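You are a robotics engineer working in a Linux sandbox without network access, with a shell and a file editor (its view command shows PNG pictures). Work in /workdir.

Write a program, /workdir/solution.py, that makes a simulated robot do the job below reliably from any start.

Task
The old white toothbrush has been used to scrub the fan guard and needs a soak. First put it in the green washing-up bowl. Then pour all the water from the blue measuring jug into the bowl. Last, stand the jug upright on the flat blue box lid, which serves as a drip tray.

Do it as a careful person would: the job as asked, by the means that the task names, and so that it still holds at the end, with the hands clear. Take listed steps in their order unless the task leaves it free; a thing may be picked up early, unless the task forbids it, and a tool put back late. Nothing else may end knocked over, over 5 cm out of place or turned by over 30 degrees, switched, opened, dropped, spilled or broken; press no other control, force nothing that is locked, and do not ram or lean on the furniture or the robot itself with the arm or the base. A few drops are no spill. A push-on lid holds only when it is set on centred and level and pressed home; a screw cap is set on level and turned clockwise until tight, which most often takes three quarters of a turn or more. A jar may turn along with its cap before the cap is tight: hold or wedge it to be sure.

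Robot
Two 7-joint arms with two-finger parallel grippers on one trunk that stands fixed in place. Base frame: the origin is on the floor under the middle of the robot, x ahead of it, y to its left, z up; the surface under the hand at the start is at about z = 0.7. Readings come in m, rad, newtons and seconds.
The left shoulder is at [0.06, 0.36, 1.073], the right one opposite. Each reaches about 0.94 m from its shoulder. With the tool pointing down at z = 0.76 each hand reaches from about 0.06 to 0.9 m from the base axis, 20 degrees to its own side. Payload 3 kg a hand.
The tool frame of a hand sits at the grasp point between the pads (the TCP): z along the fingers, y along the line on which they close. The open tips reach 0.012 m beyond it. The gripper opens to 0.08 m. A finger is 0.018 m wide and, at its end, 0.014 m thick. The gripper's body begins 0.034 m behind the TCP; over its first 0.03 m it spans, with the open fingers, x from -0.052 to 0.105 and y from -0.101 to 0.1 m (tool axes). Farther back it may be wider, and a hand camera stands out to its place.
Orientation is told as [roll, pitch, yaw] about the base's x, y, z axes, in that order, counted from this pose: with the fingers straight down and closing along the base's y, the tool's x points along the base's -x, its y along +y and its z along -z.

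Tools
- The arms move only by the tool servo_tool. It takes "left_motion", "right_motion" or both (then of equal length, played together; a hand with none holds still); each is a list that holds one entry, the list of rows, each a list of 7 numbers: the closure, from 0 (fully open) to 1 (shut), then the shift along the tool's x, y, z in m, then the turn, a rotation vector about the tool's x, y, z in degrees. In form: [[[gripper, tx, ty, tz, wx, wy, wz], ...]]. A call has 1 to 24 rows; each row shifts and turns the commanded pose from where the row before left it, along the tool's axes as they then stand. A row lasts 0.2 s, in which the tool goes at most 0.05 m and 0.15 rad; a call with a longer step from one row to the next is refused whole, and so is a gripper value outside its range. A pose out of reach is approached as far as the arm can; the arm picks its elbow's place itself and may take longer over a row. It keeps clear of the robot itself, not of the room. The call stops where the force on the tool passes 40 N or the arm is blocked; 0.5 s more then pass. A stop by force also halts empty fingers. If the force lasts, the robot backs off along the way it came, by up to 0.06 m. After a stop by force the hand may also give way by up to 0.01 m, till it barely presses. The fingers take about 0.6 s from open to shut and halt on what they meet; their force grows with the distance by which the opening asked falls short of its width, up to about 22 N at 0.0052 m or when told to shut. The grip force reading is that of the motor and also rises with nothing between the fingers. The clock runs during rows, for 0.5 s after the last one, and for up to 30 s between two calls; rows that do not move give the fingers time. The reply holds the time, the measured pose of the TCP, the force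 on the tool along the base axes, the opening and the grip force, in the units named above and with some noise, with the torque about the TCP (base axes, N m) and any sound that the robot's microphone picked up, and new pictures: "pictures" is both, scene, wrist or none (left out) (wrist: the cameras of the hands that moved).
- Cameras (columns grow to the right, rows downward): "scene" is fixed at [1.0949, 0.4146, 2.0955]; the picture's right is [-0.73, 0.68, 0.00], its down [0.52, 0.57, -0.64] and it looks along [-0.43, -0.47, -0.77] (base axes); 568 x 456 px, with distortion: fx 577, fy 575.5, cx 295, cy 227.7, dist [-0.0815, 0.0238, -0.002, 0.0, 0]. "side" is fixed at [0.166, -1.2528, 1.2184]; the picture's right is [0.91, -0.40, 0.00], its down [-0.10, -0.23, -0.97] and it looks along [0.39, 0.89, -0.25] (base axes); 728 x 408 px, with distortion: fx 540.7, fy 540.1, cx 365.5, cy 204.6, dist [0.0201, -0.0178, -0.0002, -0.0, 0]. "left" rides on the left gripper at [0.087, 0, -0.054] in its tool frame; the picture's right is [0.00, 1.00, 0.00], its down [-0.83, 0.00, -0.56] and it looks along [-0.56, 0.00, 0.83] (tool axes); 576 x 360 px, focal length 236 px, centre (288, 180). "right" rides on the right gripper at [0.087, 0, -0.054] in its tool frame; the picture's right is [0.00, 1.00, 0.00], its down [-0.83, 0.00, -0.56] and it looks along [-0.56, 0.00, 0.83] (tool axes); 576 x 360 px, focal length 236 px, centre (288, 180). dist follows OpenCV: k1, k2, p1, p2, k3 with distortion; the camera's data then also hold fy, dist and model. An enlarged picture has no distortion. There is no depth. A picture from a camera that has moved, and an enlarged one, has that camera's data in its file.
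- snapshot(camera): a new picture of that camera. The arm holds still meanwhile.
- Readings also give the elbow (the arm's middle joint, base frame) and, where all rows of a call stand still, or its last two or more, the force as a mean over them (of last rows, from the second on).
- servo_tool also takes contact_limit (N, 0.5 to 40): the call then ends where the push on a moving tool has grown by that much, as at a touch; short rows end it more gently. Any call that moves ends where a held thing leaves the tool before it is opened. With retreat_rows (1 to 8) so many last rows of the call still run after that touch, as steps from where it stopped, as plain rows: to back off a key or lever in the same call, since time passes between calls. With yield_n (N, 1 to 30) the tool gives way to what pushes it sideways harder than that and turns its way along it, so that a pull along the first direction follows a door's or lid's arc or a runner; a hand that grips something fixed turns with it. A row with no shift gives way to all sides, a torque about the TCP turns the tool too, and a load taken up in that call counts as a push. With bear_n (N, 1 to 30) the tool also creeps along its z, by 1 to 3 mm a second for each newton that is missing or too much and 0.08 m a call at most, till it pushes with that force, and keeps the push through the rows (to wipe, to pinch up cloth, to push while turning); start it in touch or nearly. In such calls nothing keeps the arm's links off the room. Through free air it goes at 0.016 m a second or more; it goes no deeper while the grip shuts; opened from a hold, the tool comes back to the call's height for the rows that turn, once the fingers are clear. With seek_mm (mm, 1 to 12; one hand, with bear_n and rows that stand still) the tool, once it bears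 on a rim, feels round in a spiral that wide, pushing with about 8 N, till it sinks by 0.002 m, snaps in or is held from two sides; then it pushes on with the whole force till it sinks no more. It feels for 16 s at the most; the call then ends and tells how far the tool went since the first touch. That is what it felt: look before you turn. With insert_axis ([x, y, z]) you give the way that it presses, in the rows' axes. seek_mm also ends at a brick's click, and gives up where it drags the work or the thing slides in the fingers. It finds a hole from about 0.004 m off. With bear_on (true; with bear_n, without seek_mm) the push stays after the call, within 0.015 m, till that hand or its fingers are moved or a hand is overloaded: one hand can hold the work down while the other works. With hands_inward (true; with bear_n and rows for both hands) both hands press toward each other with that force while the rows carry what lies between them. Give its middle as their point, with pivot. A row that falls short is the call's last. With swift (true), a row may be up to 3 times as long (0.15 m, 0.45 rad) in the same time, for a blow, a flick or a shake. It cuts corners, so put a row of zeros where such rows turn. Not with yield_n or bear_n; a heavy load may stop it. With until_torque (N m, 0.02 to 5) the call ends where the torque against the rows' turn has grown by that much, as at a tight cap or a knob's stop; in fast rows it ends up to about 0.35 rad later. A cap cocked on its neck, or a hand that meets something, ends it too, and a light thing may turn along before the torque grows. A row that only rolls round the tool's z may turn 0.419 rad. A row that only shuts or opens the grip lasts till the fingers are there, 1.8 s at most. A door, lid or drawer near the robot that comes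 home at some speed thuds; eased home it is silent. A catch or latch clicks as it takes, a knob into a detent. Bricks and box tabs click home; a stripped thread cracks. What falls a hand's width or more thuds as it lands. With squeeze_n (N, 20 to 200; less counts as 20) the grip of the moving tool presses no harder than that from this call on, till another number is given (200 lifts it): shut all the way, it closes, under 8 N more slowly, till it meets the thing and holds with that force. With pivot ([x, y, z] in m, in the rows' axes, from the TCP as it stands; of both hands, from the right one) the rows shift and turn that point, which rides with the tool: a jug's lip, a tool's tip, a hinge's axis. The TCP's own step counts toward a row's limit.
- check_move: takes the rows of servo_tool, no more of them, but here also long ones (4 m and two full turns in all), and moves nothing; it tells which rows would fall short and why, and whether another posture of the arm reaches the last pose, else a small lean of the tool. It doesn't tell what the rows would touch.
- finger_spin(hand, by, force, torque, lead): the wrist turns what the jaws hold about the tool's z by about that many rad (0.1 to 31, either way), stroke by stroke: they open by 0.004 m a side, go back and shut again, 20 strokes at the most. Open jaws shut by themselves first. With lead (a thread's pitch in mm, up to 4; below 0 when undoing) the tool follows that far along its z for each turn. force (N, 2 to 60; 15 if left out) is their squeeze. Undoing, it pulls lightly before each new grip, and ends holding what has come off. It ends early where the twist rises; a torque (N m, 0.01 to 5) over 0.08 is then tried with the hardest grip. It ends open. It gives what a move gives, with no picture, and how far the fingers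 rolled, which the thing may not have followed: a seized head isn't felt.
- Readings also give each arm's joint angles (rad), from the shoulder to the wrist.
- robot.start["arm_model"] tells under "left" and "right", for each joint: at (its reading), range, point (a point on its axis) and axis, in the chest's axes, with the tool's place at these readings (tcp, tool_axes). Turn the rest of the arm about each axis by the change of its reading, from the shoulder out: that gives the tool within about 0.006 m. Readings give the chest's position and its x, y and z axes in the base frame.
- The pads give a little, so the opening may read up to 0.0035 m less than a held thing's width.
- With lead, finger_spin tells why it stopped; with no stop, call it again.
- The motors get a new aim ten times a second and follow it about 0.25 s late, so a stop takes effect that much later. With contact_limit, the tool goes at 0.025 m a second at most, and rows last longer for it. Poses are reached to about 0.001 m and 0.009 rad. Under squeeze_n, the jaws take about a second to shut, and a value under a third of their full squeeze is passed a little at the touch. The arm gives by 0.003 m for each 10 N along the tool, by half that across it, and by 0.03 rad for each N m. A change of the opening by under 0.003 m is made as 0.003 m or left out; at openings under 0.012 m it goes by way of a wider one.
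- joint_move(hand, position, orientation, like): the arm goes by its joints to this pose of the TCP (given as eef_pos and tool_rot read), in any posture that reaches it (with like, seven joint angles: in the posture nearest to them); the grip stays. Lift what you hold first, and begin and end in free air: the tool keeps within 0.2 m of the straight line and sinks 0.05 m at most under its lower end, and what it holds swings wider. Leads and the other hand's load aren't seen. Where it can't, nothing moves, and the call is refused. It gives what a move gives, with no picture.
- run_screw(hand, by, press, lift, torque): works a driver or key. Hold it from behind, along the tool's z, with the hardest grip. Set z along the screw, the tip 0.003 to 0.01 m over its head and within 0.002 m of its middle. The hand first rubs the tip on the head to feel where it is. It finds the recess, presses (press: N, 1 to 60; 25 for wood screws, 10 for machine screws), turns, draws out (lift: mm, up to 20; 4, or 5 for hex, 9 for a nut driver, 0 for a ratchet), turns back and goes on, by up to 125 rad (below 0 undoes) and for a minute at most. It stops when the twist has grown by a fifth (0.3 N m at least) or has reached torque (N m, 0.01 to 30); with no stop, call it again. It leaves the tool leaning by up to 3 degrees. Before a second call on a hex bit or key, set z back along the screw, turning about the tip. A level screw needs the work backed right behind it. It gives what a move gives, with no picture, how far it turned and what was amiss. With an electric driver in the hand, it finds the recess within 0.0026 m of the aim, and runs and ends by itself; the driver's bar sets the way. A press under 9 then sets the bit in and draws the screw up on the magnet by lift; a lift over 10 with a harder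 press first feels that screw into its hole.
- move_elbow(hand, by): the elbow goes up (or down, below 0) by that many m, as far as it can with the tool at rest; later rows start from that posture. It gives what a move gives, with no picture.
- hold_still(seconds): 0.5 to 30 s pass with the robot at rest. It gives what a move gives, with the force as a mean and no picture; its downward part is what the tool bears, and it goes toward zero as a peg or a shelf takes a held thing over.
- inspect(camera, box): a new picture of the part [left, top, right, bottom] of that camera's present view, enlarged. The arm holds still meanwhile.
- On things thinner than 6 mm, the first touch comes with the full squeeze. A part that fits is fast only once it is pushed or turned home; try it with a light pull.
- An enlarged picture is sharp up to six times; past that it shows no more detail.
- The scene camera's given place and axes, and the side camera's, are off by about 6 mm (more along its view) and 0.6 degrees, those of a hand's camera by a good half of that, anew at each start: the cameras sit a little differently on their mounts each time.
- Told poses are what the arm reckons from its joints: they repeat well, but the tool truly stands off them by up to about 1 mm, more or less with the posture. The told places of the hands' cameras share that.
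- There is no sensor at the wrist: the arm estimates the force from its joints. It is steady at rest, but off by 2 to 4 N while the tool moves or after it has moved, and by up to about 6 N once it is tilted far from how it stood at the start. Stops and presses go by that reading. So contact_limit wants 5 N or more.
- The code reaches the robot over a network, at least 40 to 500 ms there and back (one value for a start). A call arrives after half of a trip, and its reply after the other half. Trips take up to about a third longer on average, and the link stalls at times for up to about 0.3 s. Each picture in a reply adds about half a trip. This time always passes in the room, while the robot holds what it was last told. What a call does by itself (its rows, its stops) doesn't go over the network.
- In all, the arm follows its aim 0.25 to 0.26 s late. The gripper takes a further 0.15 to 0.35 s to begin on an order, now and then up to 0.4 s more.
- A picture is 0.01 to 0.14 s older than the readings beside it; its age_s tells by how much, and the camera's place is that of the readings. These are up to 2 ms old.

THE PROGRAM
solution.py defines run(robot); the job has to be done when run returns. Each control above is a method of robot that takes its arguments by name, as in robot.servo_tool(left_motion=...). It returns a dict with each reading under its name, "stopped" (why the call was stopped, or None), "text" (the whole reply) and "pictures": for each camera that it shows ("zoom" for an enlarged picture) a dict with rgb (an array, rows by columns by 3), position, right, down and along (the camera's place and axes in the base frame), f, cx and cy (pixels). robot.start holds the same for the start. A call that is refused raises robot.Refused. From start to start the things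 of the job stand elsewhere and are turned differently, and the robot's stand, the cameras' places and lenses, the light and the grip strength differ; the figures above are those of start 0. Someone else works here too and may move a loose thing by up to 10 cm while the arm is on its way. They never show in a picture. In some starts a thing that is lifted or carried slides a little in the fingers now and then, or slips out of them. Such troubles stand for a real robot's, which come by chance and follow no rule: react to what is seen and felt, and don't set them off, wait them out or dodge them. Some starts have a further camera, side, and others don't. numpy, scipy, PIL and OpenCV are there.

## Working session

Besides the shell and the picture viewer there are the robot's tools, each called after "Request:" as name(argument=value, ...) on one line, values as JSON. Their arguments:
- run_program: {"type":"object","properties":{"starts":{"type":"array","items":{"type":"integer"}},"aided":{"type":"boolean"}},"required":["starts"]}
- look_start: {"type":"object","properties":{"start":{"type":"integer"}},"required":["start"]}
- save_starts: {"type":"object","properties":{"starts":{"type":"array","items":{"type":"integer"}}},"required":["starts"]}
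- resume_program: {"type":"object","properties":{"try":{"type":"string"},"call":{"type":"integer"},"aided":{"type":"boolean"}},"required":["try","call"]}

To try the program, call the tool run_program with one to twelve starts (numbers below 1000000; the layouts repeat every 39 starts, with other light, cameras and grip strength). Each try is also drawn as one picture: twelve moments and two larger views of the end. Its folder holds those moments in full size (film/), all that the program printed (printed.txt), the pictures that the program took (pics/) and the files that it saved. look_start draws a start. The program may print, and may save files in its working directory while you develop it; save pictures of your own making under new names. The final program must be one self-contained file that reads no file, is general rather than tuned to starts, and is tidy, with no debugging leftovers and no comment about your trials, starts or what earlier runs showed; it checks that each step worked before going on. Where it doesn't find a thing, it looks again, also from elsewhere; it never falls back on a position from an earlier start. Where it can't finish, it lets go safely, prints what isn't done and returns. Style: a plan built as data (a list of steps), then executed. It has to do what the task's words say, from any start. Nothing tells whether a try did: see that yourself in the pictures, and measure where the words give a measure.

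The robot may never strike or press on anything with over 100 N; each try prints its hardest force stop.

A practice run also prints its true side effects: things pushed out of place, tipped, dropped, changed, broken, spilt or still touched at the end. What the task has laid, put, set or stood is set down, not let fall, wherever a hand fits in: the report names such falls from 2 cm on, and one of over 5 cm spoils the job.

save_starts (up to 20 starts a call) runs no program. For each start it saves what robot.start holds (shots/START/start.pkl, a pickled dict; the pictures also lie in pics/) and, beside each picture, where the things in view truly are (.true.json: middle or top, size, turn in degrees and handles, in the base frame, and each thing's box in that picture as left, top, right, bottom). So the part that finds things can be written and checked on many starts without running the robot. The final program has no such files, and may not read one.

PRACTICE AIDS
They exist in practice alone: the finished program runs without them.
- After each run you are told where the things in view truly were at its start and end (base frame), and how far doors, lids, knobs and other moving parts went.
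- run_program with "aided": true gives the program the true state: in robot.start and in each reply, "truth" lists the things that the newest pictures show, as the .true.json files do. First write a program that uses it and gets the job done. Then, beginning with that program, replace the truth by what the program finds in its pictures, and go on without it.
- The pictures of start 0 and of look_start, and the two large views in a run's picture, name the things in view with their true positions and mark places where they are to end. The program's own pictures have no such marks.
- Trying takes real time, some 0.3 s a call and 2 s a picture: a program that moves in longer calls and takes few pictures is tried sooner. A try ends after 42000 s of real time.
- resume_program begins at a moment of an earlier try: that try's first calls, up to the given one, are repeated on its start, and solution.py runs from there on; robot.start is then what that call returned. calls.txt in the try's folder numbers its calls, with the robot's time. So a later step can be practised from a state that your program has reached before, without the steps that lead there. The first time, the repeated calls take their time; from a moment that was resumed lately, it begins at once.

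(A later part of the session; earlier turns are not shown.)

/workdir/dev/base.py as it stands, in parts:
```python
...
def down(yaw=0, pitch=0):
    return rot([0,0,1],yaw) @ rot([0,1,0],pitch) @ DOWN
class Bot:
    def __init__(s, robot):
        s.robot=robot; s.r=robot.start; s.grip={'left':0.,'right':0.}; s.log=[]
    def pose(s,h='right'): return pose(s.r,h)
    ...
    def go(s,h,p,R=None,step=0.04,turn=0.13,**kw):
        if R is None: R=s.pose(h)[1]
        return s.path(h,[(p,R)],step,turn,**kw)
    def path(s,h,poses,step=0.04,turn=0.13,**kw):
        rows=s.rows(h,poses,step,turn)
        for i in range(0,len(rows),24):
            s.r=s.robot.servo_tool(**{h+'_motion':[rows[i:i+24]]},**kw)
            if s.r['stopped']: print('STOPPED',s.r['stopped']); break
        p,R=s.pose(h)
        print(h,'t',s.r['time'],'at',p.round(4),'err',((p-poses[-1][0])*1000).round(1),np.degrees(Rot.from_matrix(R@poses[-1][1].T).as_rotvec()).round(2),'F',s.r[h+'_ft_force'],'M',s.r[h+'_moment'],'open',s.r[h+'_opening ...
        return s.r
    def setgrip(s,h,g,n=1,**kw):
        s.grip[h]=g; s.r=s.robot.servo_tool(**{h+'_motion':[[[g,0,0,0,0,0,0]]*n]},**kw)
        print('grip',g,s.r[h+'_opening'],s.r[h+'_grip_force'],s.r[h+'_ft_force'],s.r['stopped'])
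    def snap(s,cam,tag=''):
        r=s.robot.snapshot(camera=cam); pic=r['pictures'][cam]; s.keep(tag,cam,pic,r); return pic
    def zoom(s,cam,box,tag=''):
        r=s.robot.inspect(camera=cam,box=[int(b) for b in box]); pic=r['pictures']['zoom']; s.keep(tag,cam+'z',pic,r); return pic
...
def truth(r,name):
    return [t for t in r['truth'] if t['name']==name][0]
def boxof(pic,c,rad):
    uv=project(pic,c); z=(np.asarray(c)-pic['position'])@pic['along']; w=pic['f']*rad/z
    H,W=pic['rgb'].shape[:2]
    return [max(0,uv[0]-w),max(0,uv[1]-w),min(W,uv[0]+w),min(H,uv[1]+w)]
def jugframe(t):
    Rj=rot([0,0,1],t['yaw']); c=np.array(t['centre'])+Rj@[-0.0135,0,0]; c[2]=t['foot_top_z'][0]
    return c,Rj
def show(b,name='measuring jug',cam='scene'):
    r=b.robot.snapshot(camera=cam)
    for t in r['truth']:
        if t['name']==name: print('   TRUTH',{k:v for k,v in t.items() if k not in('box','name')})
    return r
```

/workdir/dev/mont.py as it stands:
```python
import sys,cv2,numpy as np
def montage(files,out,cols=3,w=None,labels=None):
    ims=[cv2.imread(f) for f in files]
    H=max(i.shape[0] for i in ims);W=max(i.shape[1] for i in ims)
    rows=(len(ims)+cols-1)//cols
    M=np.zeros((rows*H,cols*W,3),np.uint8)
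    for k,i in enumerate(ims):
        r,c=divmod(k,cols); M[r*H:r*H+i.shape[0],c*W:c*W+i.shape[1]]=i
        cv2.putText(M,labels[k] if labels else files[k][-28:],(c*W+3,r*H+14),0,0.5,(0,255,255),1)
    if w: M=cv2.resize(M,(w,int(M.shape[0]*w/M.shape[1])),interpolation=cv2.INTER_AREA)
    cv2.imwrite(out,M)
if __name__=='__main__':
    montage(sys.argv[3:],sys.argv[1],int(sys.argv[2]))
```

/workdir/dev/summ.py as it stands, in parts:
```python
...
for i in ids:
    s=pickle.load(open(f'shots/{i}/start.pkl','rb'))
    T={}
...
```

Request:
run_program(starts=[6], aided=true)

```text
start 6: the program ran to its end; ended at 70 s after 55 calls; force stops 0; side effects: none; picture: runs/004_start6/film.png
truly, at the start (base frame, m): old toothbrush middle [0.748, -0.391, 0.963], turned -85.0 degrees; washing up bowl middle [0.405, -0.557, 0.775], turned 176.0 degrees; measuring jug middle [0.604, -0.241, 0.772], turned -164.0 degrees; box lid middle [0.429, 0.105, 0.712], turned -92.0 degrees
truly, at the end (base frame, m): old toothbrush middle [0.748, -0.391, 0.963], turned -85.0 degrees; washing up bowl middle [0.405, -0.557, 0.775], turned 176.0 degrees; measuring jug middle [0.612, -0.244, 0.772], turned -161.0 degrees; box lid middle [0.429, 0.105, 0.712], turned -92.0 degrees
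truly, parts that move: motor shaft turns from 0 (shut) to 360 (open) degrees: 0 at the start, 0 to 0 on the way, 0 at the end; right leg of the lap table turns from 0 (shut) to 97 (open) degrees: -0 at the start, -0 to -0 on the way, -0 at the end; fifth rim clip of the small front guard turns from 0 (shut) to 70 (open) degrees: 70 at the start, 70 to 70 on the way, 70 at the end
0.11, -0.05, -0.02] open 0.0482 0.1 q [0.0, 0.138, 0.206, 2.396, -0.052, 0.616, -0.033]
right t 47.7 at [ 0.4976 -0.258   1.0485] err [-0.1 -0.2 -1.5] [-0.14  0.08  0.1 ] F [-0.5, 0.2, -1.5] M [-0.09, -0.16, -0.01] open 0.0482 0.1 q [0.017, -0.274, 0.206, 2.424, 0.063, 0.988, -0.099]
   TRUTH {'centre': [0.599, -0.248, 0.772], 'size': [0.173, 0.12, 0.145], 'yaw': -161.0, 'tilt': 0, 'foot_top_z': [0.7, 0.845], 'handles': [[0.523, -0.274, 0.78]]}
right t 50.1 at [ 0.4821 -0.2878  0.958 ] err [0.7 0.7 0.5] [-0.03 -0.2   0.07] F [-0.6, 0.3, -0.2] M [-0.21, 0.13, 0.1] open 0.0482 0.1 q [0.97, -0.288, -0.661, 2.904, 0.745, -0.209, -0.84]
right t 51.7 at [ 0.4924 -0.2846  0.8616] err [0.2 0.2 0.5] [ 0.06 -0.17  0.25] F [-0.7, -0.3, 1.3] M [-0.02, 0.24, 0.17] open 0.0482 0.0 q [2.306, -0.405, -2.126, 2.862, 0.314, -0.578, -0.62]
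right t 53.9 at [ 0.5125 -0.2776  0.8341] err [-12.3  -4.   22.1] [0.15 1.01 0.12] F [-0.2, -0.3, -0.2] M [0.01, 0.21, 0.17] open 0.0482 0.1 q [2.854, -0.386, -2.74, 2.78, -0.038, -0.571, -0.25]
before [-0.2, -0.3, -0.2] [0.01, 0.2, 0.16]
grip 1.0 0.0216 43.9 [-0.6, -0.2, -0.2] None
   TRUTH {'centre': [0.598, -0.248, 0.773], 'size': [0.173, 0.12, 0.145], 'yaw': -161.0, 'tilt': 0, 'foot_top_z': [0.7, 0.845], 'handles': [[0.523, -0.274, 0.78]]}
right t 58.5 at [ 0.5248 -0.2739  0.8417] err [ 0.  -0.3 -0.3] [-0.    0.29 -0.31] F [-3.7, -2.2, -2.5] M [0.1, 0.04, 0.03] open 0.0216 43.7 q [2.805, -0.384, -2.658, 2.754, 0.051, -0.548, -0.312]
   TRUTH {'centre': [0.608, -0.246, 0.776], 'size': [0.173, 0.12, 0.145], 'yaw': -161.0, 'tilt': 3, 'foot_top_z': [0.699, 0.853], 'handles': [[0.533, -0.272, 0.788]]}
held [-3.2, -2.1, -2.5] [0.1, 0.02, 0.04] 0.0216 43.4
   TRUTH {'centre': [0.608, -0.246, 0.776], 'size': [0.173, 0.12, 0.145], 'yaw': -161.0, 'tilt': 3, 'foot_top_z': [0.698, 0.853], 'handles': [[0.533, -0.272, 0.788]]}
right t 64.6 at [ 0.5266 -0.2738  0.8339] err [ 1.8 -0.2 21.9] [ 0.15 -0.14  0.09] F [-6.8, -1.9, 19.6] M [-0.06, -0.13, -0.01] open 0.0216 43.8 q [2.84, -0.421, -2.705, 2.74, 0.016, -0.578, -0.3]
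grip 0.4 0.0475 0.0 [-1.5, 0.1, 0.5] None
right t 68.4 at [ 0.4822 -0.288   0.8698] err [ 0.8  0.5 -7.7] [-0.26  0.75  0.02] F [1.5, -0.5, -0.8] M [-0.12, 0.28, -0.02] open 0.0475 0.1 q [2.449, -0.239, -2.335, 2.911, 0.026, -0.517, -0.312]
right t 70.4 at [ 0.4318 -0.2888  1.0275] err [ 0.4 -0.3 -0. ] [-0.09 -0.04  0.01] F [-1.0, 1.1, -2.0] M [0.02, -0.12, -0.13] open 0.0475 0.1 q [2.409, 0.445, -2.615, 2.672, -2.033, -0.572, 1.737]
```

```bash
cd /workdir; cat runs/004_start6/printed.txt | head -34 | cut -c1-230; P=runs/004_start6/pics; ls $P/*zoom.png $P/*right.png; python3 dev/mont.py dev/m1.png 3 $(ls $P/*zoom.png $P/*right.png | tail -n +2)
```

```text
left t 2.8 at [0.3508 0.35   1.2495] err [ 0.8  0.  -0.5] [-0.17  0.    0.  ] F [1.0, -0.3, -0.4] M [-0.12, 0.07, -0.09] open 0.0799 0.0 q [0.487, -0.866, -0.267, 2.318, -0.199, 1.669, 0.291]
   TRUTH {'centre': [0.604, -0.241, 0.772], 'size': [0.173, 0.12, 0.145], 'yaw': -164.0, 'tilt': 0, 'foot_top_z': [0.7, 0.845], 'handles': [[0.527, -0.264, 0.78]]}
right t 5.5 at [ 0.5288 -0.2619  0.9777] err [-0.7  0.5 -0.3] [-0.11 -0.03 -0.01] F [-1.0, 0.0, 1.6] M [-0.04, -0.15, -0.08] open 0.0479 0.0 q [-0.026, -0.075, 0.232, 2.419, 0.023, 0.798, -0.089]
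right t 6.8 at [ 0.5295 -0.2623  0.8782] err [-0.   0.1  0.2] [ 0.03 -0.11  0.1 ] F [-0.9, -0.1, 0.5] M [0.15, 0.01, 0.05] open 0.0479 0.2 q [-0.021, 0.143, 0.22, 2.47, -0.063, 0.531, -0.03]
right t 8.5 at [ 0.5304 -0.2621  0.8191] err [0.9 0.3 1.1] [ 0.    0.   -0.07] F [-0.4, 1.8, 0.7] M [-0.14, 0.16, 0.07] open 0.0479 0.1 q [0.005, 0.304, 0.18, 2.456, -0.141, 0.389, 0.028]
before [-0.9, 1.7, 0.7] [-0.11, 0.12, 0.11]
grip 1.0 0.022 43.6 [-2.6, 1.4, 0.4] None
   TRUTH {'centre': [0.604, -0.241, 0.773], 'size': [0.173, 0.12, 0.145], 'yaw': -164.0, 'tilt': 0, 'foot_top_z': [0.7, 0.845], 'handles': [[0.526, -0.263, 0.78]]}
right t 13.7 at [ 0.5292 -0.2618  0.8474] err [-0.3  0.6 -0.6] [-0.06  0.64 -0.02] F [0.5, 2.8, -8.1] M [-0.2, 0.56, -0.08] open 0.022 43.8 q [-0.01, 0.227, 0.204, 2.461, -0.099, 0.473, -0.002]
   TRUTH {'centre': [0.592, -0.245, 0.785], 'size': [0.173, 0.12, 0.145], 'yaw': -164.0, 'tilt': 13, 'foot_top_z': [0.695, 0.875], 'handles': [[0.518, -0.265, 0.81]]}
held [0.4, 2.5, -7.2] [-0.21, 0.52, -0.09] 0.022 43.9
   TRUTH {'centre': [0.592, -0.245, 0.785], 'size': [0.173, 0.12, 0.145], 'yaw': -164.0, 'tilt': 13, 'foot_top_z': [0.694, 0.875], 'handles': [[0.518, -0.266, 0.81]]}
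right t 20.1 at [ 0.5299 -0.2622  0.8212] err [0.4 0.2 3.2] [ 0.41 -1.43 -0.01] F [-2.8, 0.2, 4.2] M [0.17, -0.35, 0.26] open 0.022 43.9 q [0.007, 0.293, 0.176, 2.475, -0.14, 0.354, 0.026]
grip 0.4 0.0479 0.1 [0.9, 0.0, 0.6] None
right t 23.5 at [ 0.5313 -0.2614  0.8954] err [ 1.8  1.  -2.6] [-0.61  1.08 -0.13] F [-0.5, 0.8, -1.3] M [-0.11, 0.08, -0.17] open 0.0479 0.0 q [-0.014, 0.11, 0.218, 2.447, -0.054, 0.607, -0.031]
right t 25.2 at [ 0.4794 -0.2629  1.0479] err [-0.1 -0.5 -0.1] [ 0.16 -0.13 -0.01] F [0.2, 1.0, -1.6] M [-0.09, 0.03, -0.08] open 0.0479 0.2 q [0.012, -0.335, 0.206, 2.485, 0.084, 0.984, -0.117]
   TRUTH {'centre': [0.603, -0.242, 0.772], 'size': [0.173, 0.12, 0.145], 'yaw': -164.0, 'tilt': 0, 'foot_top_z': [0.7, 0.845], 'handles': [[0.526, -0.263, 0.78]]}
right t 26.7 at [ 0.5479 -0.2581  0.98  ] err [ 0.2 -0.3  0. ] [-0.05  0.17  0.1 ] F [-1.0, 1.5, -0.5] M [-0.24, -0.13, -0.18] open 0.0479 0.0 q [-0.012, -0.023, 0.216, 2.349, 0.007, 0.819, -0.08]
right t 27.9 at [ 0.5474 -0.2571  0.8795] err [-0.3  0.7 -0.5] [-0.03  0.11  0.1 ] F [-1.7, 0.2, -0.5] M [-0.09, -0.15, 0.09] open 0.0479 0.1 q [-0.002, 0.183, 0.202, 2.405, -0.07, 0.56, -0.024]
right t 29.4 at [ 0.5483 -0.2586  0.8202] err [ 0.6 -0.8  0.2] [-0.03  0.11  0.1 ] F [-1.4, 2.4, 1.8] M [-0.04, -0.14, 0.03] open 0.0479 0.0 q [0.021, 0.335, 0.166, 2.395, -0.133, 0.422, 0.019]
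before [-1.5, 2.5, 1.6] [-0.05, -0.17, 0.05]
grip 1.0 0.0 33.7 [-1.0, 1.7, 1.4] None
   TRUTH {'centre': [0.6, -0.243, 0.774], 'size': [0.173, 0.12, 0.145], 'yaw': -164.0, 'tilt': 1, 'foot_top_z': [0.699, 0.849], 'handles': [[0.523, -0.266, 0.783]]}
right t 35.6 at [ 0.5464 -0.2579  0.8501] err [-1.3 -0.1  0.1] [ 0.08  0.14 -0.42] F [-1.0, 2.0, -6.9] M [-0.35, 0.13, -0.17] open 0.0 34.4 q [0.009, 0.253, 0.187, 2.409, -0.096, 0.489, 0.003]
   TRUTH {'centre': [0.583, -0.248, 0.791], 'size': [0.173, 0.12, 0.145], 'yaw': -163.0, 'tilt': 20, 'foot_top_z': [0.693, 0.889], 'handles': [[0.513, -0.269, 0.825]]}
held [-1.4, 2.3, -7.7] [-0.36, 0.09, -0.17] 0.0 34.2
   TRUTH {'centre': [0.583, -0.248, 0.791], 'size': [0.173, 0.12, 0.145], 'yaw': -163.0, 'tilt': 20, 'foot_top_z': [0.693, 0.889], 'handles': [[0.513, -0.269, 0.825]]}
right t 42.1 at [ 0.5481 -0.2578  0.821 ] err [0.4 0.  1. ] [ 0.11 -0.39  0.1 ] F [-2.6, 0.4, 0.6] M [-0.23, -0.25, -0.13] open 0.0 34.2 q [0.023, 0.332, 0.166, 2.4, -0.133, 0.41, 0.021]
grip 0.4 0.0482 0.1 [0.1, 1.2, 1.0] None
right t 46.2 at [ 0.5477 -0.2571  0.9001] err [-0.   0.7  0.1] [-0.19  0.24 -0.01] F [-0.2, 1.5, -2.1] M [-0.11, -0.05, -0.02] open 0.0482 0.1 q [0.0, 0.138, 0.206, 2.396, -0.052, 0.616, -0.033]
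right t 47.7 at [ 0.4976 -0.258   1.0485] err [-0.1 -0.2 -1.5] [-0.14  0.08  0.1 ] F [-0.5, 0.2, -1.5] M [-0.09, -0.16, -0.01] open 0.0482 0.1 q [0.017, -0.274, 0.206, 2.424, 0.063, 0.988, -0.099]
   TRUTH {'centre': [0.599, -0.248, 0.772], 'size': [0.173, 0.12, 0.145], 'yaw': -161.0, 'tilt': 0, 'foot_top_z': [0.7, 0.845], 'handles': [[0.523, -0.274, 0.78]]}
right t 50.1 at [ 0.4821 -0.2878  0.958 ] err [0.7 0.7 0.5] [-0.03 -0.2   0.07] F [-0.6, 0.3, -0.2] M [-0.21, 0.13, 0.1] open 0.0482 0.1 q [0.97, -0.288, -0.661, 2.904, 0.745, -0.209, -0.84]
right t 51.7 at [ 0.4924 -0.2846  0.8616] err [0.2 0.2 0.5] [ 0.06 -0.17  0.25] F [-0.7, -0.3, 1.3] M [-0.02, 0.24, 0.17] open 0.0482 0.0 q [2.306, -0.405, -2.126, 2.862, 0.314, -0.578, -0.62]
runs/004_start6/pics/000_right.png
runs/004_start6/pics/010_right.png
runs/004_start6/pics/015_right.png
runs/004_start6/pics/016_zoom.png
runs/004_start6/pics/030_right.png
runs/004_start6/pics/035_right.png
runs/004_start6/pics/036_zoom.png
runs/004_start6/pics/050_right.png
runs/004_start6/pics/055_right.png
runs/004_start6/pics/056_zoom.png
```

View /workdir/dev/m1.png

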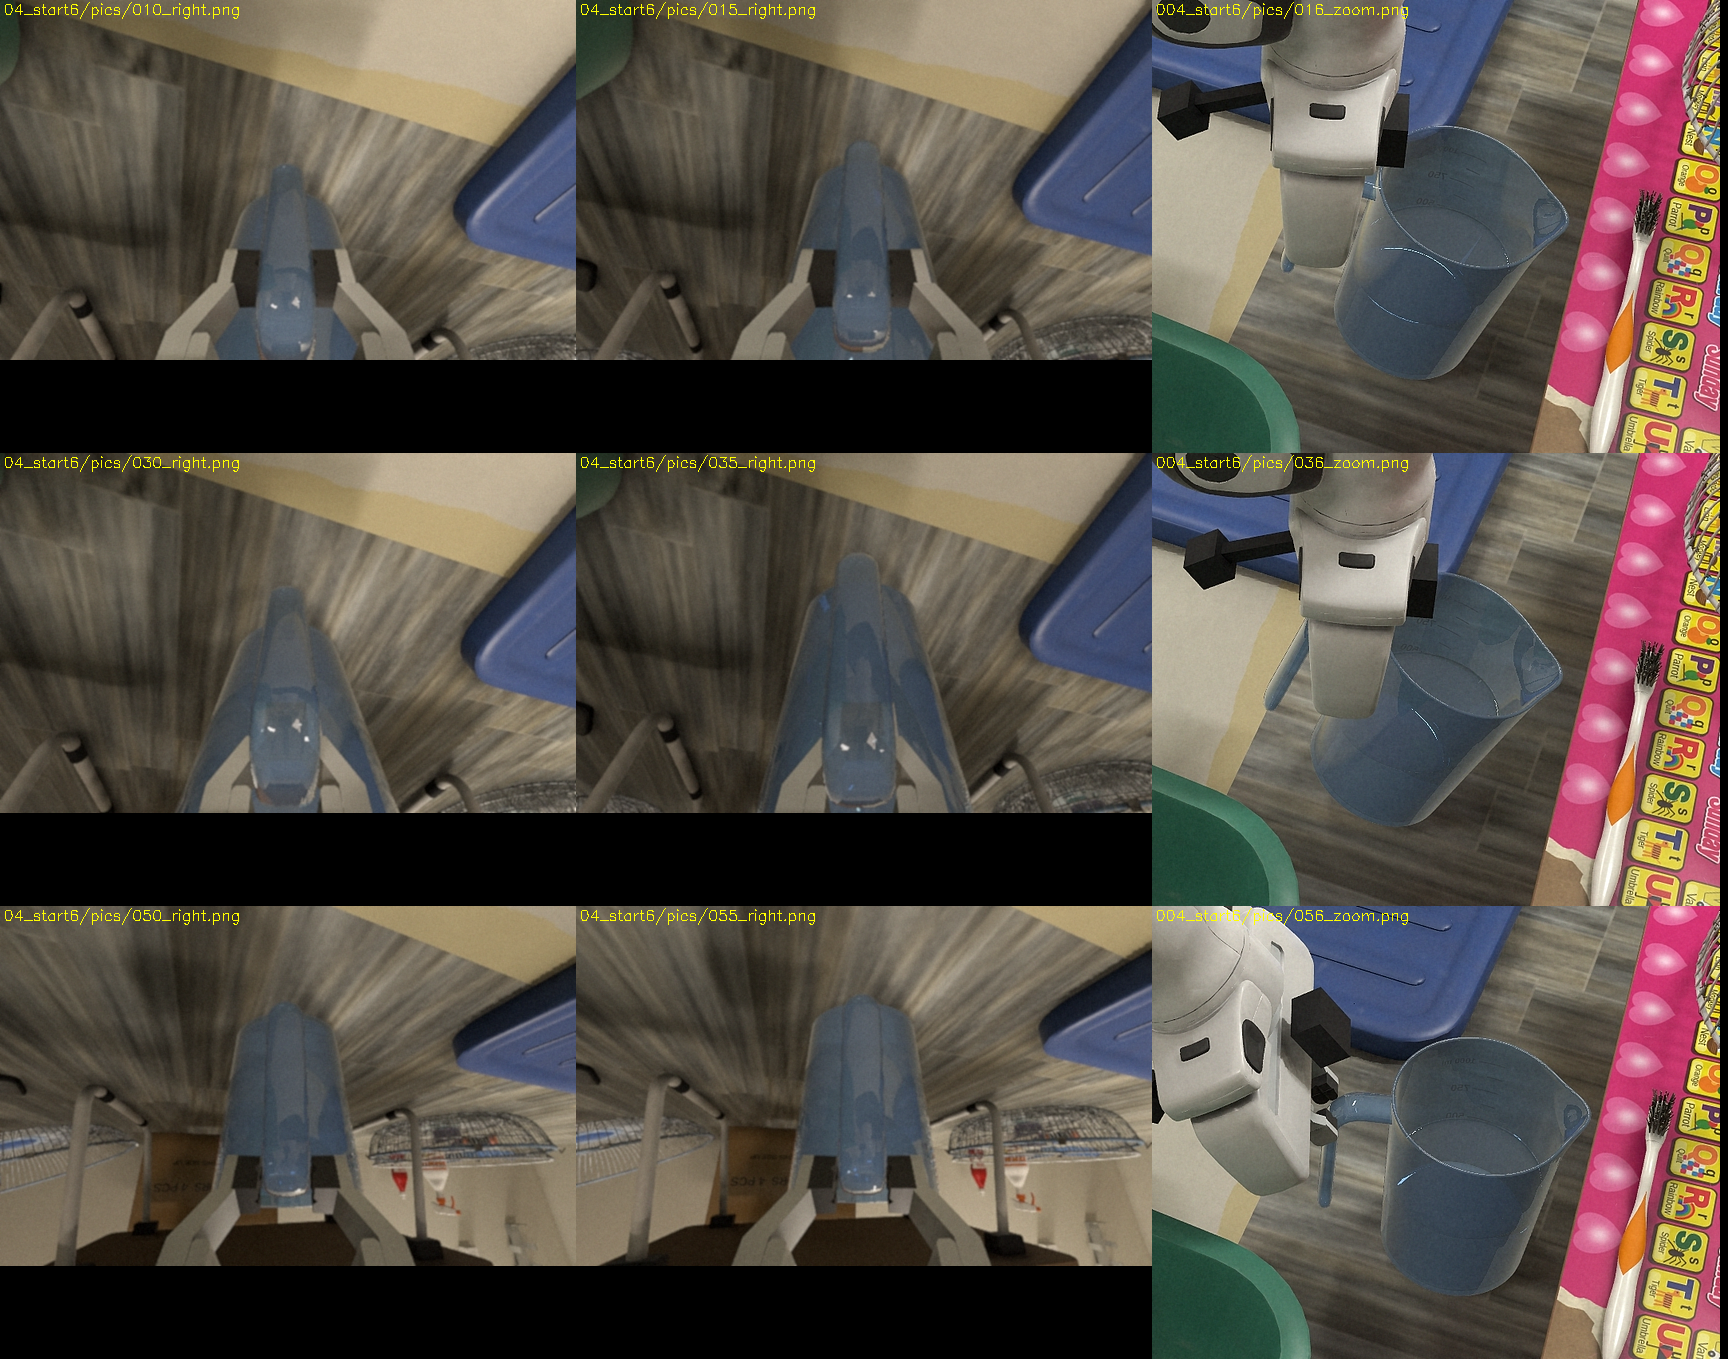

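```bash
cd /workdir; sed -i "s/^        print(h,'t',s.r\['time'\]/        if s.verbose or np.linalg.norm(p-poses[-1][0])>0.004: print(h,'t',s.r['time']/; s/s.log=\[\]/s.log=[]; s.verbose=False/" dev/base.py
cat > dev/e3.py <<'E'
def run(robot):
    b=Bot(robot)
    b.go('left',[0.35,0.35,1.25],down(0))
    for name,rr,zz in (('a',0.066,0.126),('b',0.066,0.130),('c',0.072,0.127),('d',0.083,0.124),('wall',0.0585,0.128)):
        r=show(b); t=truth(r,'measuring jug'); c,Rj=jugframe(t)
        print('==',name,rr,zz)
        R=down(t['yaw']-180,0)
        g=c+Rj@[rr,0,zz]; out=Rj@[0.008,0,0]
        b.grip['right']=0.58
        if name=='wall':
            g=c+Rj@[0,rr,zz]; out=out*0
        b.go('right',g+out+[0,0,0.08],R)
        b.go('right',g+out,R,step=0.015)
        b.go('right',g,R,step=0.004)
        b.r=robot.hold_still(seconds=0.5); print('before',b.r['right_ft_force'],b.r['right_moment'])
        b.setgrip('right',1.0,3)
        show(b); 
        b.go('right',g+[0,0,0.075],R,step=0.006)
        show(b); b.r=robot.hold_still(seconds=10); print('held',b.r['right_ft_force'],b.r['right_moment'],b.r['right_opening'],b.r['right_grip_force']); show(b)
        b.snap('right',name); b.zoom('scene',boxof(robot.start['pictures']['scene'],c+[0,0,0.15],0.15),name)
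        b.go('right',g+[0,0,0.001],R,step=0.006)
        b.setgrip('right',0.58,2)
        b.go('right',g+out*0.5+[0,0,0.01],R,step=0.02)
        b.go('right',g+out+[0,0,0.08],R,step=0.02)
        b.r=robot.hold_still(seconds=0.5); print('after',b.r['right_ft_force'],b.r['right_moment'])
E
cat dev/base.py dev/e3.py > solution.py
```

```text
(no output)
```

Request:
run_program(starts=[6], aided=true)

```text
start 6: the program ran to its end; ended at 158 s after 91 calls; force stops 1, the hardest at 61 N; side effects: none; picture: runs/005_start6/film.png
truly, at the start (base frame, m): old toothbrush middle [0.748, -0.391, 0.963], turned -85.0 degrees; washing up bowl middle [0.405, -0.557, 0.775], turned 176.0 degrees; measuring jug middle [0.604, -0.241, 0.772], turned -164.0 degrees; box lid middle [0.429, 0.105, 0.712], turned -92.0 degrees
truly, at the end (base frame, m): old toothbrush middle [0.748, -0.391, 0.963], turned -85.0 degrees; washing up bowl middle [0.405, -0.557, 0.775], turned 176.0 degrees; measuring jug middle [0.563, -0.267, 0.772], turned -157.0 degrees; box lid middle [0.429, 0.105, 0.712], turned -92.0 degrees; folding lap table middle [0.9, -0.2, 0.932], turned -86.0 degrees; motor shaft middle [0.903, -0.352, 1.02], turned to 0.0 degrees (shut 0.0, open 360.0); right leg of the lap table middle [0.918, -0.446, 0.766], turned to -0.0 degrees (shut 0.0, open 97.0); green pull ring middle [0.924, -0.074, 0.954], turned -58.0 degrees; large white rear guard middle [0.956, -0.17, 1.048], turned -67.0 degrees; black phone middle [0.812, -0.64, 0.704], turned -110.0 degrees
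truly, parts that move: motor shaft turns from 0 (shut) to 360 (open) degrees: 0 at the start, 0 to 0 on the way, 0 at the end; right leg of the lap table turns from 0 (shut) to 97 (open) degrees: -0 at the start, -0 to -0 on the way, -0 at the end; fifth rim clip of the small front guard turns from 0 (shut) to 70 (open) degrees: 70 at the start, 70 to 70 on the way, 70 at the end; left leg of the lap table turns from 0 (shut) to 97 (open) degrees: -0 at the start, -0 to -0 on the way, -0 at the end; fourth rim clip of the large front guard turns from 0 (shut) to 70 (open) degrees: 70 at the start, 70 to 70 on the way, 70 at the end
, -0.054]
grip 0.58 0.0338 0.0 [-1.9, 1.4, 0.3] None
right t 92.8 at [ 0.5086 -0.2721  0.8326] err [ 0.   0.2 -4.4] [-0.67  1.35 -0.41] F [1.7, 1.1, 0.6] M [-0.09, 0.18, -0.12] open 0.0338 0.0 q [0.014, 0.222, 0.166, 2.524, -0.105, 0.426, -0.035]
after [-1.4, 1.7, -0.9] [-0.09, -0.21, -0.1]
   TRUTH {'centre': [0.565, -0.256, 0.772], 'size': [0.173, 0.12, 0.145], 'yaw': -161.0, 'tilt': 0, 'foot_top_z': [0.7, 0.845], 'handles': [[0.488, -0.282, 0.78]]}
== d 0.083 0.124
before [-2.5, -0.4, 0.3] [0.01, -0.31, 0.05]
grip 1.0 0.022 44.4 [-4.3, -1.4, 1.8] None
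   TRUTH {'centre': [0.564, -0.256, 0.773], 'size': [0.173, 0.12, 0.145], 'yaw': -161.0, 'tilt': 0, 'foot_top_z': [0.7, 0.845], 'handles': [[0.488, -0.282, 0.78]]}
   TRUTH {'centre': [0.55, -0.262, 0.83], 'size': [0.173, 0.12, 0.145], 'yaw': -161.0, 'tilt': 15, 'foot_top_z': [0.737, 0.923], 'handles': [[0.478, -0.287, 0.858]]}
held [-0.4, 2.3, -8.1] [-0.26, 0.2, -0.15] 0.022 44.3
   TRUTH {'centre': [0.549, -0.262, 0.83], 'size': [0.173, 0.12, 0.145], 'yaw': -161.0, 'tilt': 16, 'foot_top_z': [0.736, 0.923], 'handles': [[0.478, -0.287, 0.858]]}
right t 120.8 at [ 0.5011 -0.2791  0.8287] err [ 1.8 -0.5  3.7] [ 0.49 -1.41  0.08] F [-3.3, -1.7, 3.3] M [0.39, -0.49, 0.2] open 0.022 44.4 q [0.012, 0.209, 0.154, 2.583, -0.084, 0.326, -0.094]
grip 0.58 0.0338 0.1 [-1.0, -0.4, -0.3] None
after [-1.2, 0.1, -0.5] [-0.06, -0.08, -0.26]
   TRUTH {'centre': [0.562, -0.258, 0.772], 'size': [0.173, 0.12, 0.145], 'yaw': -161.0, 'tilt': 0, 'foot_top_z': [0.7, 0.845], 'handles': [[0.487, -0.285, 0.78]]}
== wall 0.0585 0.128
before [0.0, 1.0, 1.3] [0.04, 0.2, 0.18]
grip 1.0 0.005 43.4 [-0.5, 3.2, 3.4] None
   TRUTH {'centre': [0.561, -0.261, 0.773], 'size': [0.173, 0.12, 0.145], 'yaw': -159.0, 'tilt': 0, 'foot_top_z': [0.7, 0.846], 'handles': [[0.486, -0.29, 0.78]]}
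   TRUTH {'centre': [0.563, -0.266, 0.842], 'size': [0.173, 0.12, 0.145], 'yaw': -158.0, 'tilt': 5, 'foot_top_z': [0.764, 0.921], 'handles': [[0.488, -0.296, 0.85]]}
held [-1.8, 0.3, -7.2] [-0.21, -0.24, -0.12] 0.0043 44.3
   TRUTH {'centre': [0.563, -0.266, 0.842], 'size': [0.173, 0.12, 0.145], 'yaw': -158.0, 'tilt': 5, 'foot_top_z': [0.764, 0.92], 'handles': [[0.488, -0.296, 0.85]]}
grip 0.58 0.0335 0.0 [-0.1, 0.0, 0.9] None
right t 154.9 at [ 0.5925 -0.3077  0.8337] err [-1.3  1.2 -4.3] [-1.26 -0.74  0.08] F [-0.6, 0.3, -0.9] M [0.0, -0.06, -0.03] open 0.0335 0.0 q [0.007, 0.367, 0.086, 2.281, -0.115, 0.485, -0.145]
after [-1.2, 0.0, -0.5] [0.04, 0.05, -0.03]
```

```bash
cd /workdir; D=$(ls -d runs/* | tail -1); sed "s/'size': \[0.173, 0.12, 0.145\], //" $D/printed.txt | cut -c1-200; python3 dev/mont.py dev/m1.png 3 $(ls $D/pics/*zoom.png)
```

```text
   TRUTH {'centre': [0.604, -0.241, 0.772], 'yaw': -164.0, 'tilt': 0, 'foot_top_z': [0.7, 0.845], 'handles': [[0.527, -0.264, 0.78]]}
== a 0.066 0.126
before [-2.6, 0.8, -0.2] [-0.11, -0.16, 0.12]
grip 1.0 0.022 43.9 [-3.1, 0.8, -0.4] None
   TRUTH {'centre': [0.604, -0.241, 0.773], 'yaw': -164.0, 'tilt': 0, 'foot_top_z': [0.7, 0.845], 'handles': [[0.527, -0.264, 0.78]]}
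STOPPED stopped in row 11 (right hand): the held thing left the tool; the commanded pose is now the measured one
right t 15.1 at [ 0.5541 -0.2555  0.8847] err [  0.6  -0.  -16.3] [-0.16  0.13  0.1 ] F [-0.4, -0.4, -1.8] M [0.16, -0.05, -0.16] open 0.0 32.7 q [-0.007, 0.188, 0.209, 2.379, -0.075, 0.583, -0.019]
   TRUTH {'centre': [0.582, -0.247, 0.772], 'yaw': -163.0, 'tilt': 0, 'foot_top_z': [0.7, 0.845], 'handles': [[0.505, -0.27, 0.78]]}
held [-0.7, -0.3, -1.6] [0.13, -0.08, -0.14] 0.0 32.5
   TRUTH {'centre': [0.582, -0.247, 0.772], 'yaw': -163.0, 'tilt': 0, 'foot_top_z': [0.7, 0.845], 'handles': [[0.505, -0.27, 0.78]]}
grip 0.58 0.0338 0.0 [0.3, 2.3, 3.7] None
after [0.0, -0.2, -1.6] [0.04, 0.07, -0.04]
   TRUTH {'centre': [0.569, -0.251, 0.772], 'yaw': -163.0, 'tilt': 0, 'foot_top_z': [0.7, 0.845], 'handles': [[0.492, -0.275, 0.78]]}
== b 0.066 0.13
before [-2.3, 0.9, 1.4] [-0.11, -0.16, 0.05]
grip 1.0 0.022 43.7 [-3.4, 1.3, 2.0] stopped in row 1 (right hand): the force on the tool passed its limit at 61 N (the readings are from after the stop); the commanded pose is now the measured one
   TRUTH {'centre': [0.568, -0.252, 0.772], 'yaw': -163.0, 'tilt': 0, 'foot_top_z': [0.7, 0.845], 'handles': [[0.491, -0.275, 0.78]]}
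   TRUTH {'centre': [0.566, -0.252, 0.84], 'yaw': -163.0, 'tilt': 2, 'foot_top_z': [0.764, 0.916], 'handles': [[0.49, -0.275, 0.85]]}
held [-1.3, 0.9, -9.6] [-0.17, 0.27, -0.11] 0.022 44.4
   TRUTH {'centre': [0.566, -0.252, 0.84], 'yaw': -163.0, 'tilt': 2, 'foot_top_z': [0.764, 0.916], 'handles': [[0.49, -0.275, 0.85]]}
right t 59.2 at [ 0.5191 -0.2661  0.8363] err [0.3 0.2 5.3] [ 0.52 -1.34 -0.38] F [-5.3, 0.0, 6.7] M [-0.07, -0.41, -0.2] open 0.022 44.6 q [0.003, 0.229, 0.182, 2.517, -0.101, 0.377, -0.017]
grip 0.58 0.0338 0.0 [-1.5, 2.3, -0.1] None
right t 61.9 at [ 0.5149 -0.2677  0.8353] err [-0.1 -0.2 -4.7] [-0.46  1.12  0.19] F [0.5, 2.0, -0.4] M [-0.04, 0.11, -0.23] open 0.0338 0.0 q [0.005, 0.229, 0.18, 2.503, -0.106, 0.435, -0.021]
after [0.2, 1.0, -1.9] [0.04, -0.1, -0.09]
   TRUTH {'centre': [0.568, -0.253, 0.772], 'yaw': -162.0, 'tilt': 0, 'foot_top_z': [0.7, 0.845], 'handles': [[0.492, -0.279, 0.78]]}
== c 0.072 0.127
before [-2.0, -0.2, 0.1] [-0.18, -0.33, -0.08]
grip 1.0 0.022 44.2 [-5.4, -0.2, 2.3] None
   TRUTH {'centre': [0.568, -0.253, 0.773], 'yaw': -162.0, 'tilt': 0, 'foot_top_z': [0.7, 0.845], 'handles': [[0.491, -0.278, 0.78]]}
   TRUTH {'centre': [0.564, -0.255, 0.842], 'yaw': -162.0, 'tilt': 5, 'foot_top_z': [0.762, 0.922], 'handles': [[0.488, -0.28, 0.856]]}
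held [-0.5, 1.8, -6.7] [-0.33, 0.34, -0.09] 0.022 43.5
   TRUTH {'centre': [0.563, -0.255, 0.842], 'yaw': -162.0, 'tilt': 5, 'foot_top_z': [0.761, 0.922], 'handles': [[0.488, -0.28, 0.856]]}
right t 89.9 at [ 0.5136 -0.2709  0.8322] err [1.2 0.2 4.2] [ 0.66 -2.02  0.11] F [-5.2, 0.1, 5.8] M [-0.05, -0.47, 0.03] open 0.022 44.8 q [0.003, 0.225, 0.171, 2.545, -0.098, 0.34, -0.054]
grip 0.58 0.0338 0.0 [-1.9, 1.4, 0.3] None
right t 92.8 at [ 0.5086 -0.2721  0.8326] err [ 0.   0.2 -4.4] [-0.67  1.35 -0.41] F [1.7, 1.1, 0.6] M [-0.09, 0.18, -0.12] open 0.0338 0.0 q [0.014, 0.222, 0.166, 2.524, -0.105, 0.426, -0.035]
after [-1.4, 1.7, -0.9] [-0.09, -0.21, -0.1]
   TRUTH {'centre': [0.565, -0.256, 0.772], 'yaw': -161.0, 'tilt': 0, 'foot_top_z': [0.7, 0.845], 'handles': [[0.488, -0.282, 0.78]]}
== d 0.083 0.124
before [-2.5, -0.4, 0.3] [0.01, -0.31, 0.05]
grip 1.0 0.022 44.4 [-4.3, -1.4, 1.8] None
   TRUTH {'centre': [0.564, -0.256, 0.773], 'yaw': -161.0, 'tilt': 0, 'foot_top_z': [0.7, 0.845], 'handles': [[0.488, -0.282, 0.78]]}
   TRUTH {'centre': [0.55, -0.262, 0.83], 'yaw': -161.0, 'tilt': 15, 'foot_top_z': [0.737, 0.923], 'handles': [[0.478, -0.287, 0.858]]}
held [-0.4, 2.3, -8.1] [-0.26, 0.2, -0.15] 0.022 44.3
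   TRUTH {'centre': [0.549, -0.262, 0.83], 'yaw': -161.0, 'tilt': 16, 'foot_top_z': [0.736, 0.923], 'handles': [[0.478, -0.287, 0.858]]}
right t 120.8 at [ 0.5011 -0.2791  0.8287] err [ 1.8 -0.5  3.7] [ 0.49 -1.41  0.08] F [-3.3, -1.7, 3.3] M [0.39, -0.49, 0.2] open 0.022 44.4 q [0.012, 0.209, 0.154, 2.583, -0.084, 0.326, -0.094]
grip 0.58 0.0338 0.1 [-1.0, -0.4, -0.3] None
after [-1.2, 0.1, -0.5] [-0.06, -0.08, -0.26]
   TRUTH {'centre': [0.562, -0.258, 0.772], 'yaw': -161.0, 'tilt': 0, 'foot_top_z': [0.7, 0.845], 'handles': [[0.487, -0.285, 0.78]]}
== wall 0.0585 0.128
before [0.0, 1.0, 1.3] [0.04, 0.2, 0.18]
grip 1.0 0.005 43.4 [-0.5, 3.2, 3.4] None
   TRUTH {'centre': [0.561, -0.261, 0.773], 'yaw': -159.0, 'tilt': 0, 'foot_top_z': [0.7, 0.846], 'handles': [[0.486, -0.29, 0.78]]}
   TRUTH {'centre': [0.563, -0.266, 0.842], 'yaw': -158.0, 'tilt': 5, 'foot_top_z': [0.764, 0.921], 'handles': [[0.488, -0.296, 0.85]]}
held [-1.8, 0.3, -7.2] [-0.21, -0.24, -0.12] 0.0043 44.3
   TRUTH {'centre': [0.563, -0.266, 0.842], 'yaw': -158.0, 'tilt': 5, 'foot_top_z': [0.764, 0.92], 'handles': [[0.488, -0.296, 0.85]]}
grip 0.58 0.0335 0.0 [-0.1, 0.0, 0.9] None
right t 154.9 at [ 0.5925 -0.3077  0.8337] err [-1.3  1.2 -4.3] [-1.26 -0.74  0.08] F [-0.6, 0.3, -0.9] M [0.0, -0.06, -0.03] open 0.0335 0.0 q [0.007, 0.367, 0.086, 2.281, -0.115, 0.485, -0.145]
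after [-1.2, 0.0, -0.5] [0.04, 0.05, -0.03]
```

```bash
cd /workdir; cat > dev/ov2.py <<'E'
import sys,json; sys.path.insert(0,'dev')
from base import *
from mont import montage
def load(i):
    s=pickle.load(open(f'shots/{i}/start.pkl','rb')); T={}
    for c in s['pictures']:
        for t in json.load(open(f'shots/{i}/pics/000_{c}.true.json'))['things']: T[t['name']]=t
    return s,T
if __name__=='__main__':
    ims=[]
    for i,c in ((0,'scene'),(2,'scene'),(5,'scene'),(7,'scene'),(14,'scene'),(24,'scene')):
        s,T=load(i); pic=s['pictures'][c]; im=np.clip((pic['rgb'][:,:,::-1]/255.)**0.6*255,0,255).astype(np.uint8).copy()
        for x in range(0,im.shape[1],50): cv2.line(im,(x,0),(x,6),(0,255,255)); cv2.putText(im,str(x),(x,30),0,0.3,(0,255,255))
        for y in range(0,im.shape[0],50): cv2.line(im,(0,y),(6,y),(0,255,255)); cv2.putText(im,str(y),(8,y),0,0.3,(0,255,255))
        cv2.imwrite(f'dev/t{i}.png',im); ims.append(f'dev/t{i}.png')
    montage(ims,'dev/m1.png',3)
E
python3 dev/ov2.py
```

```text
(no output)
```

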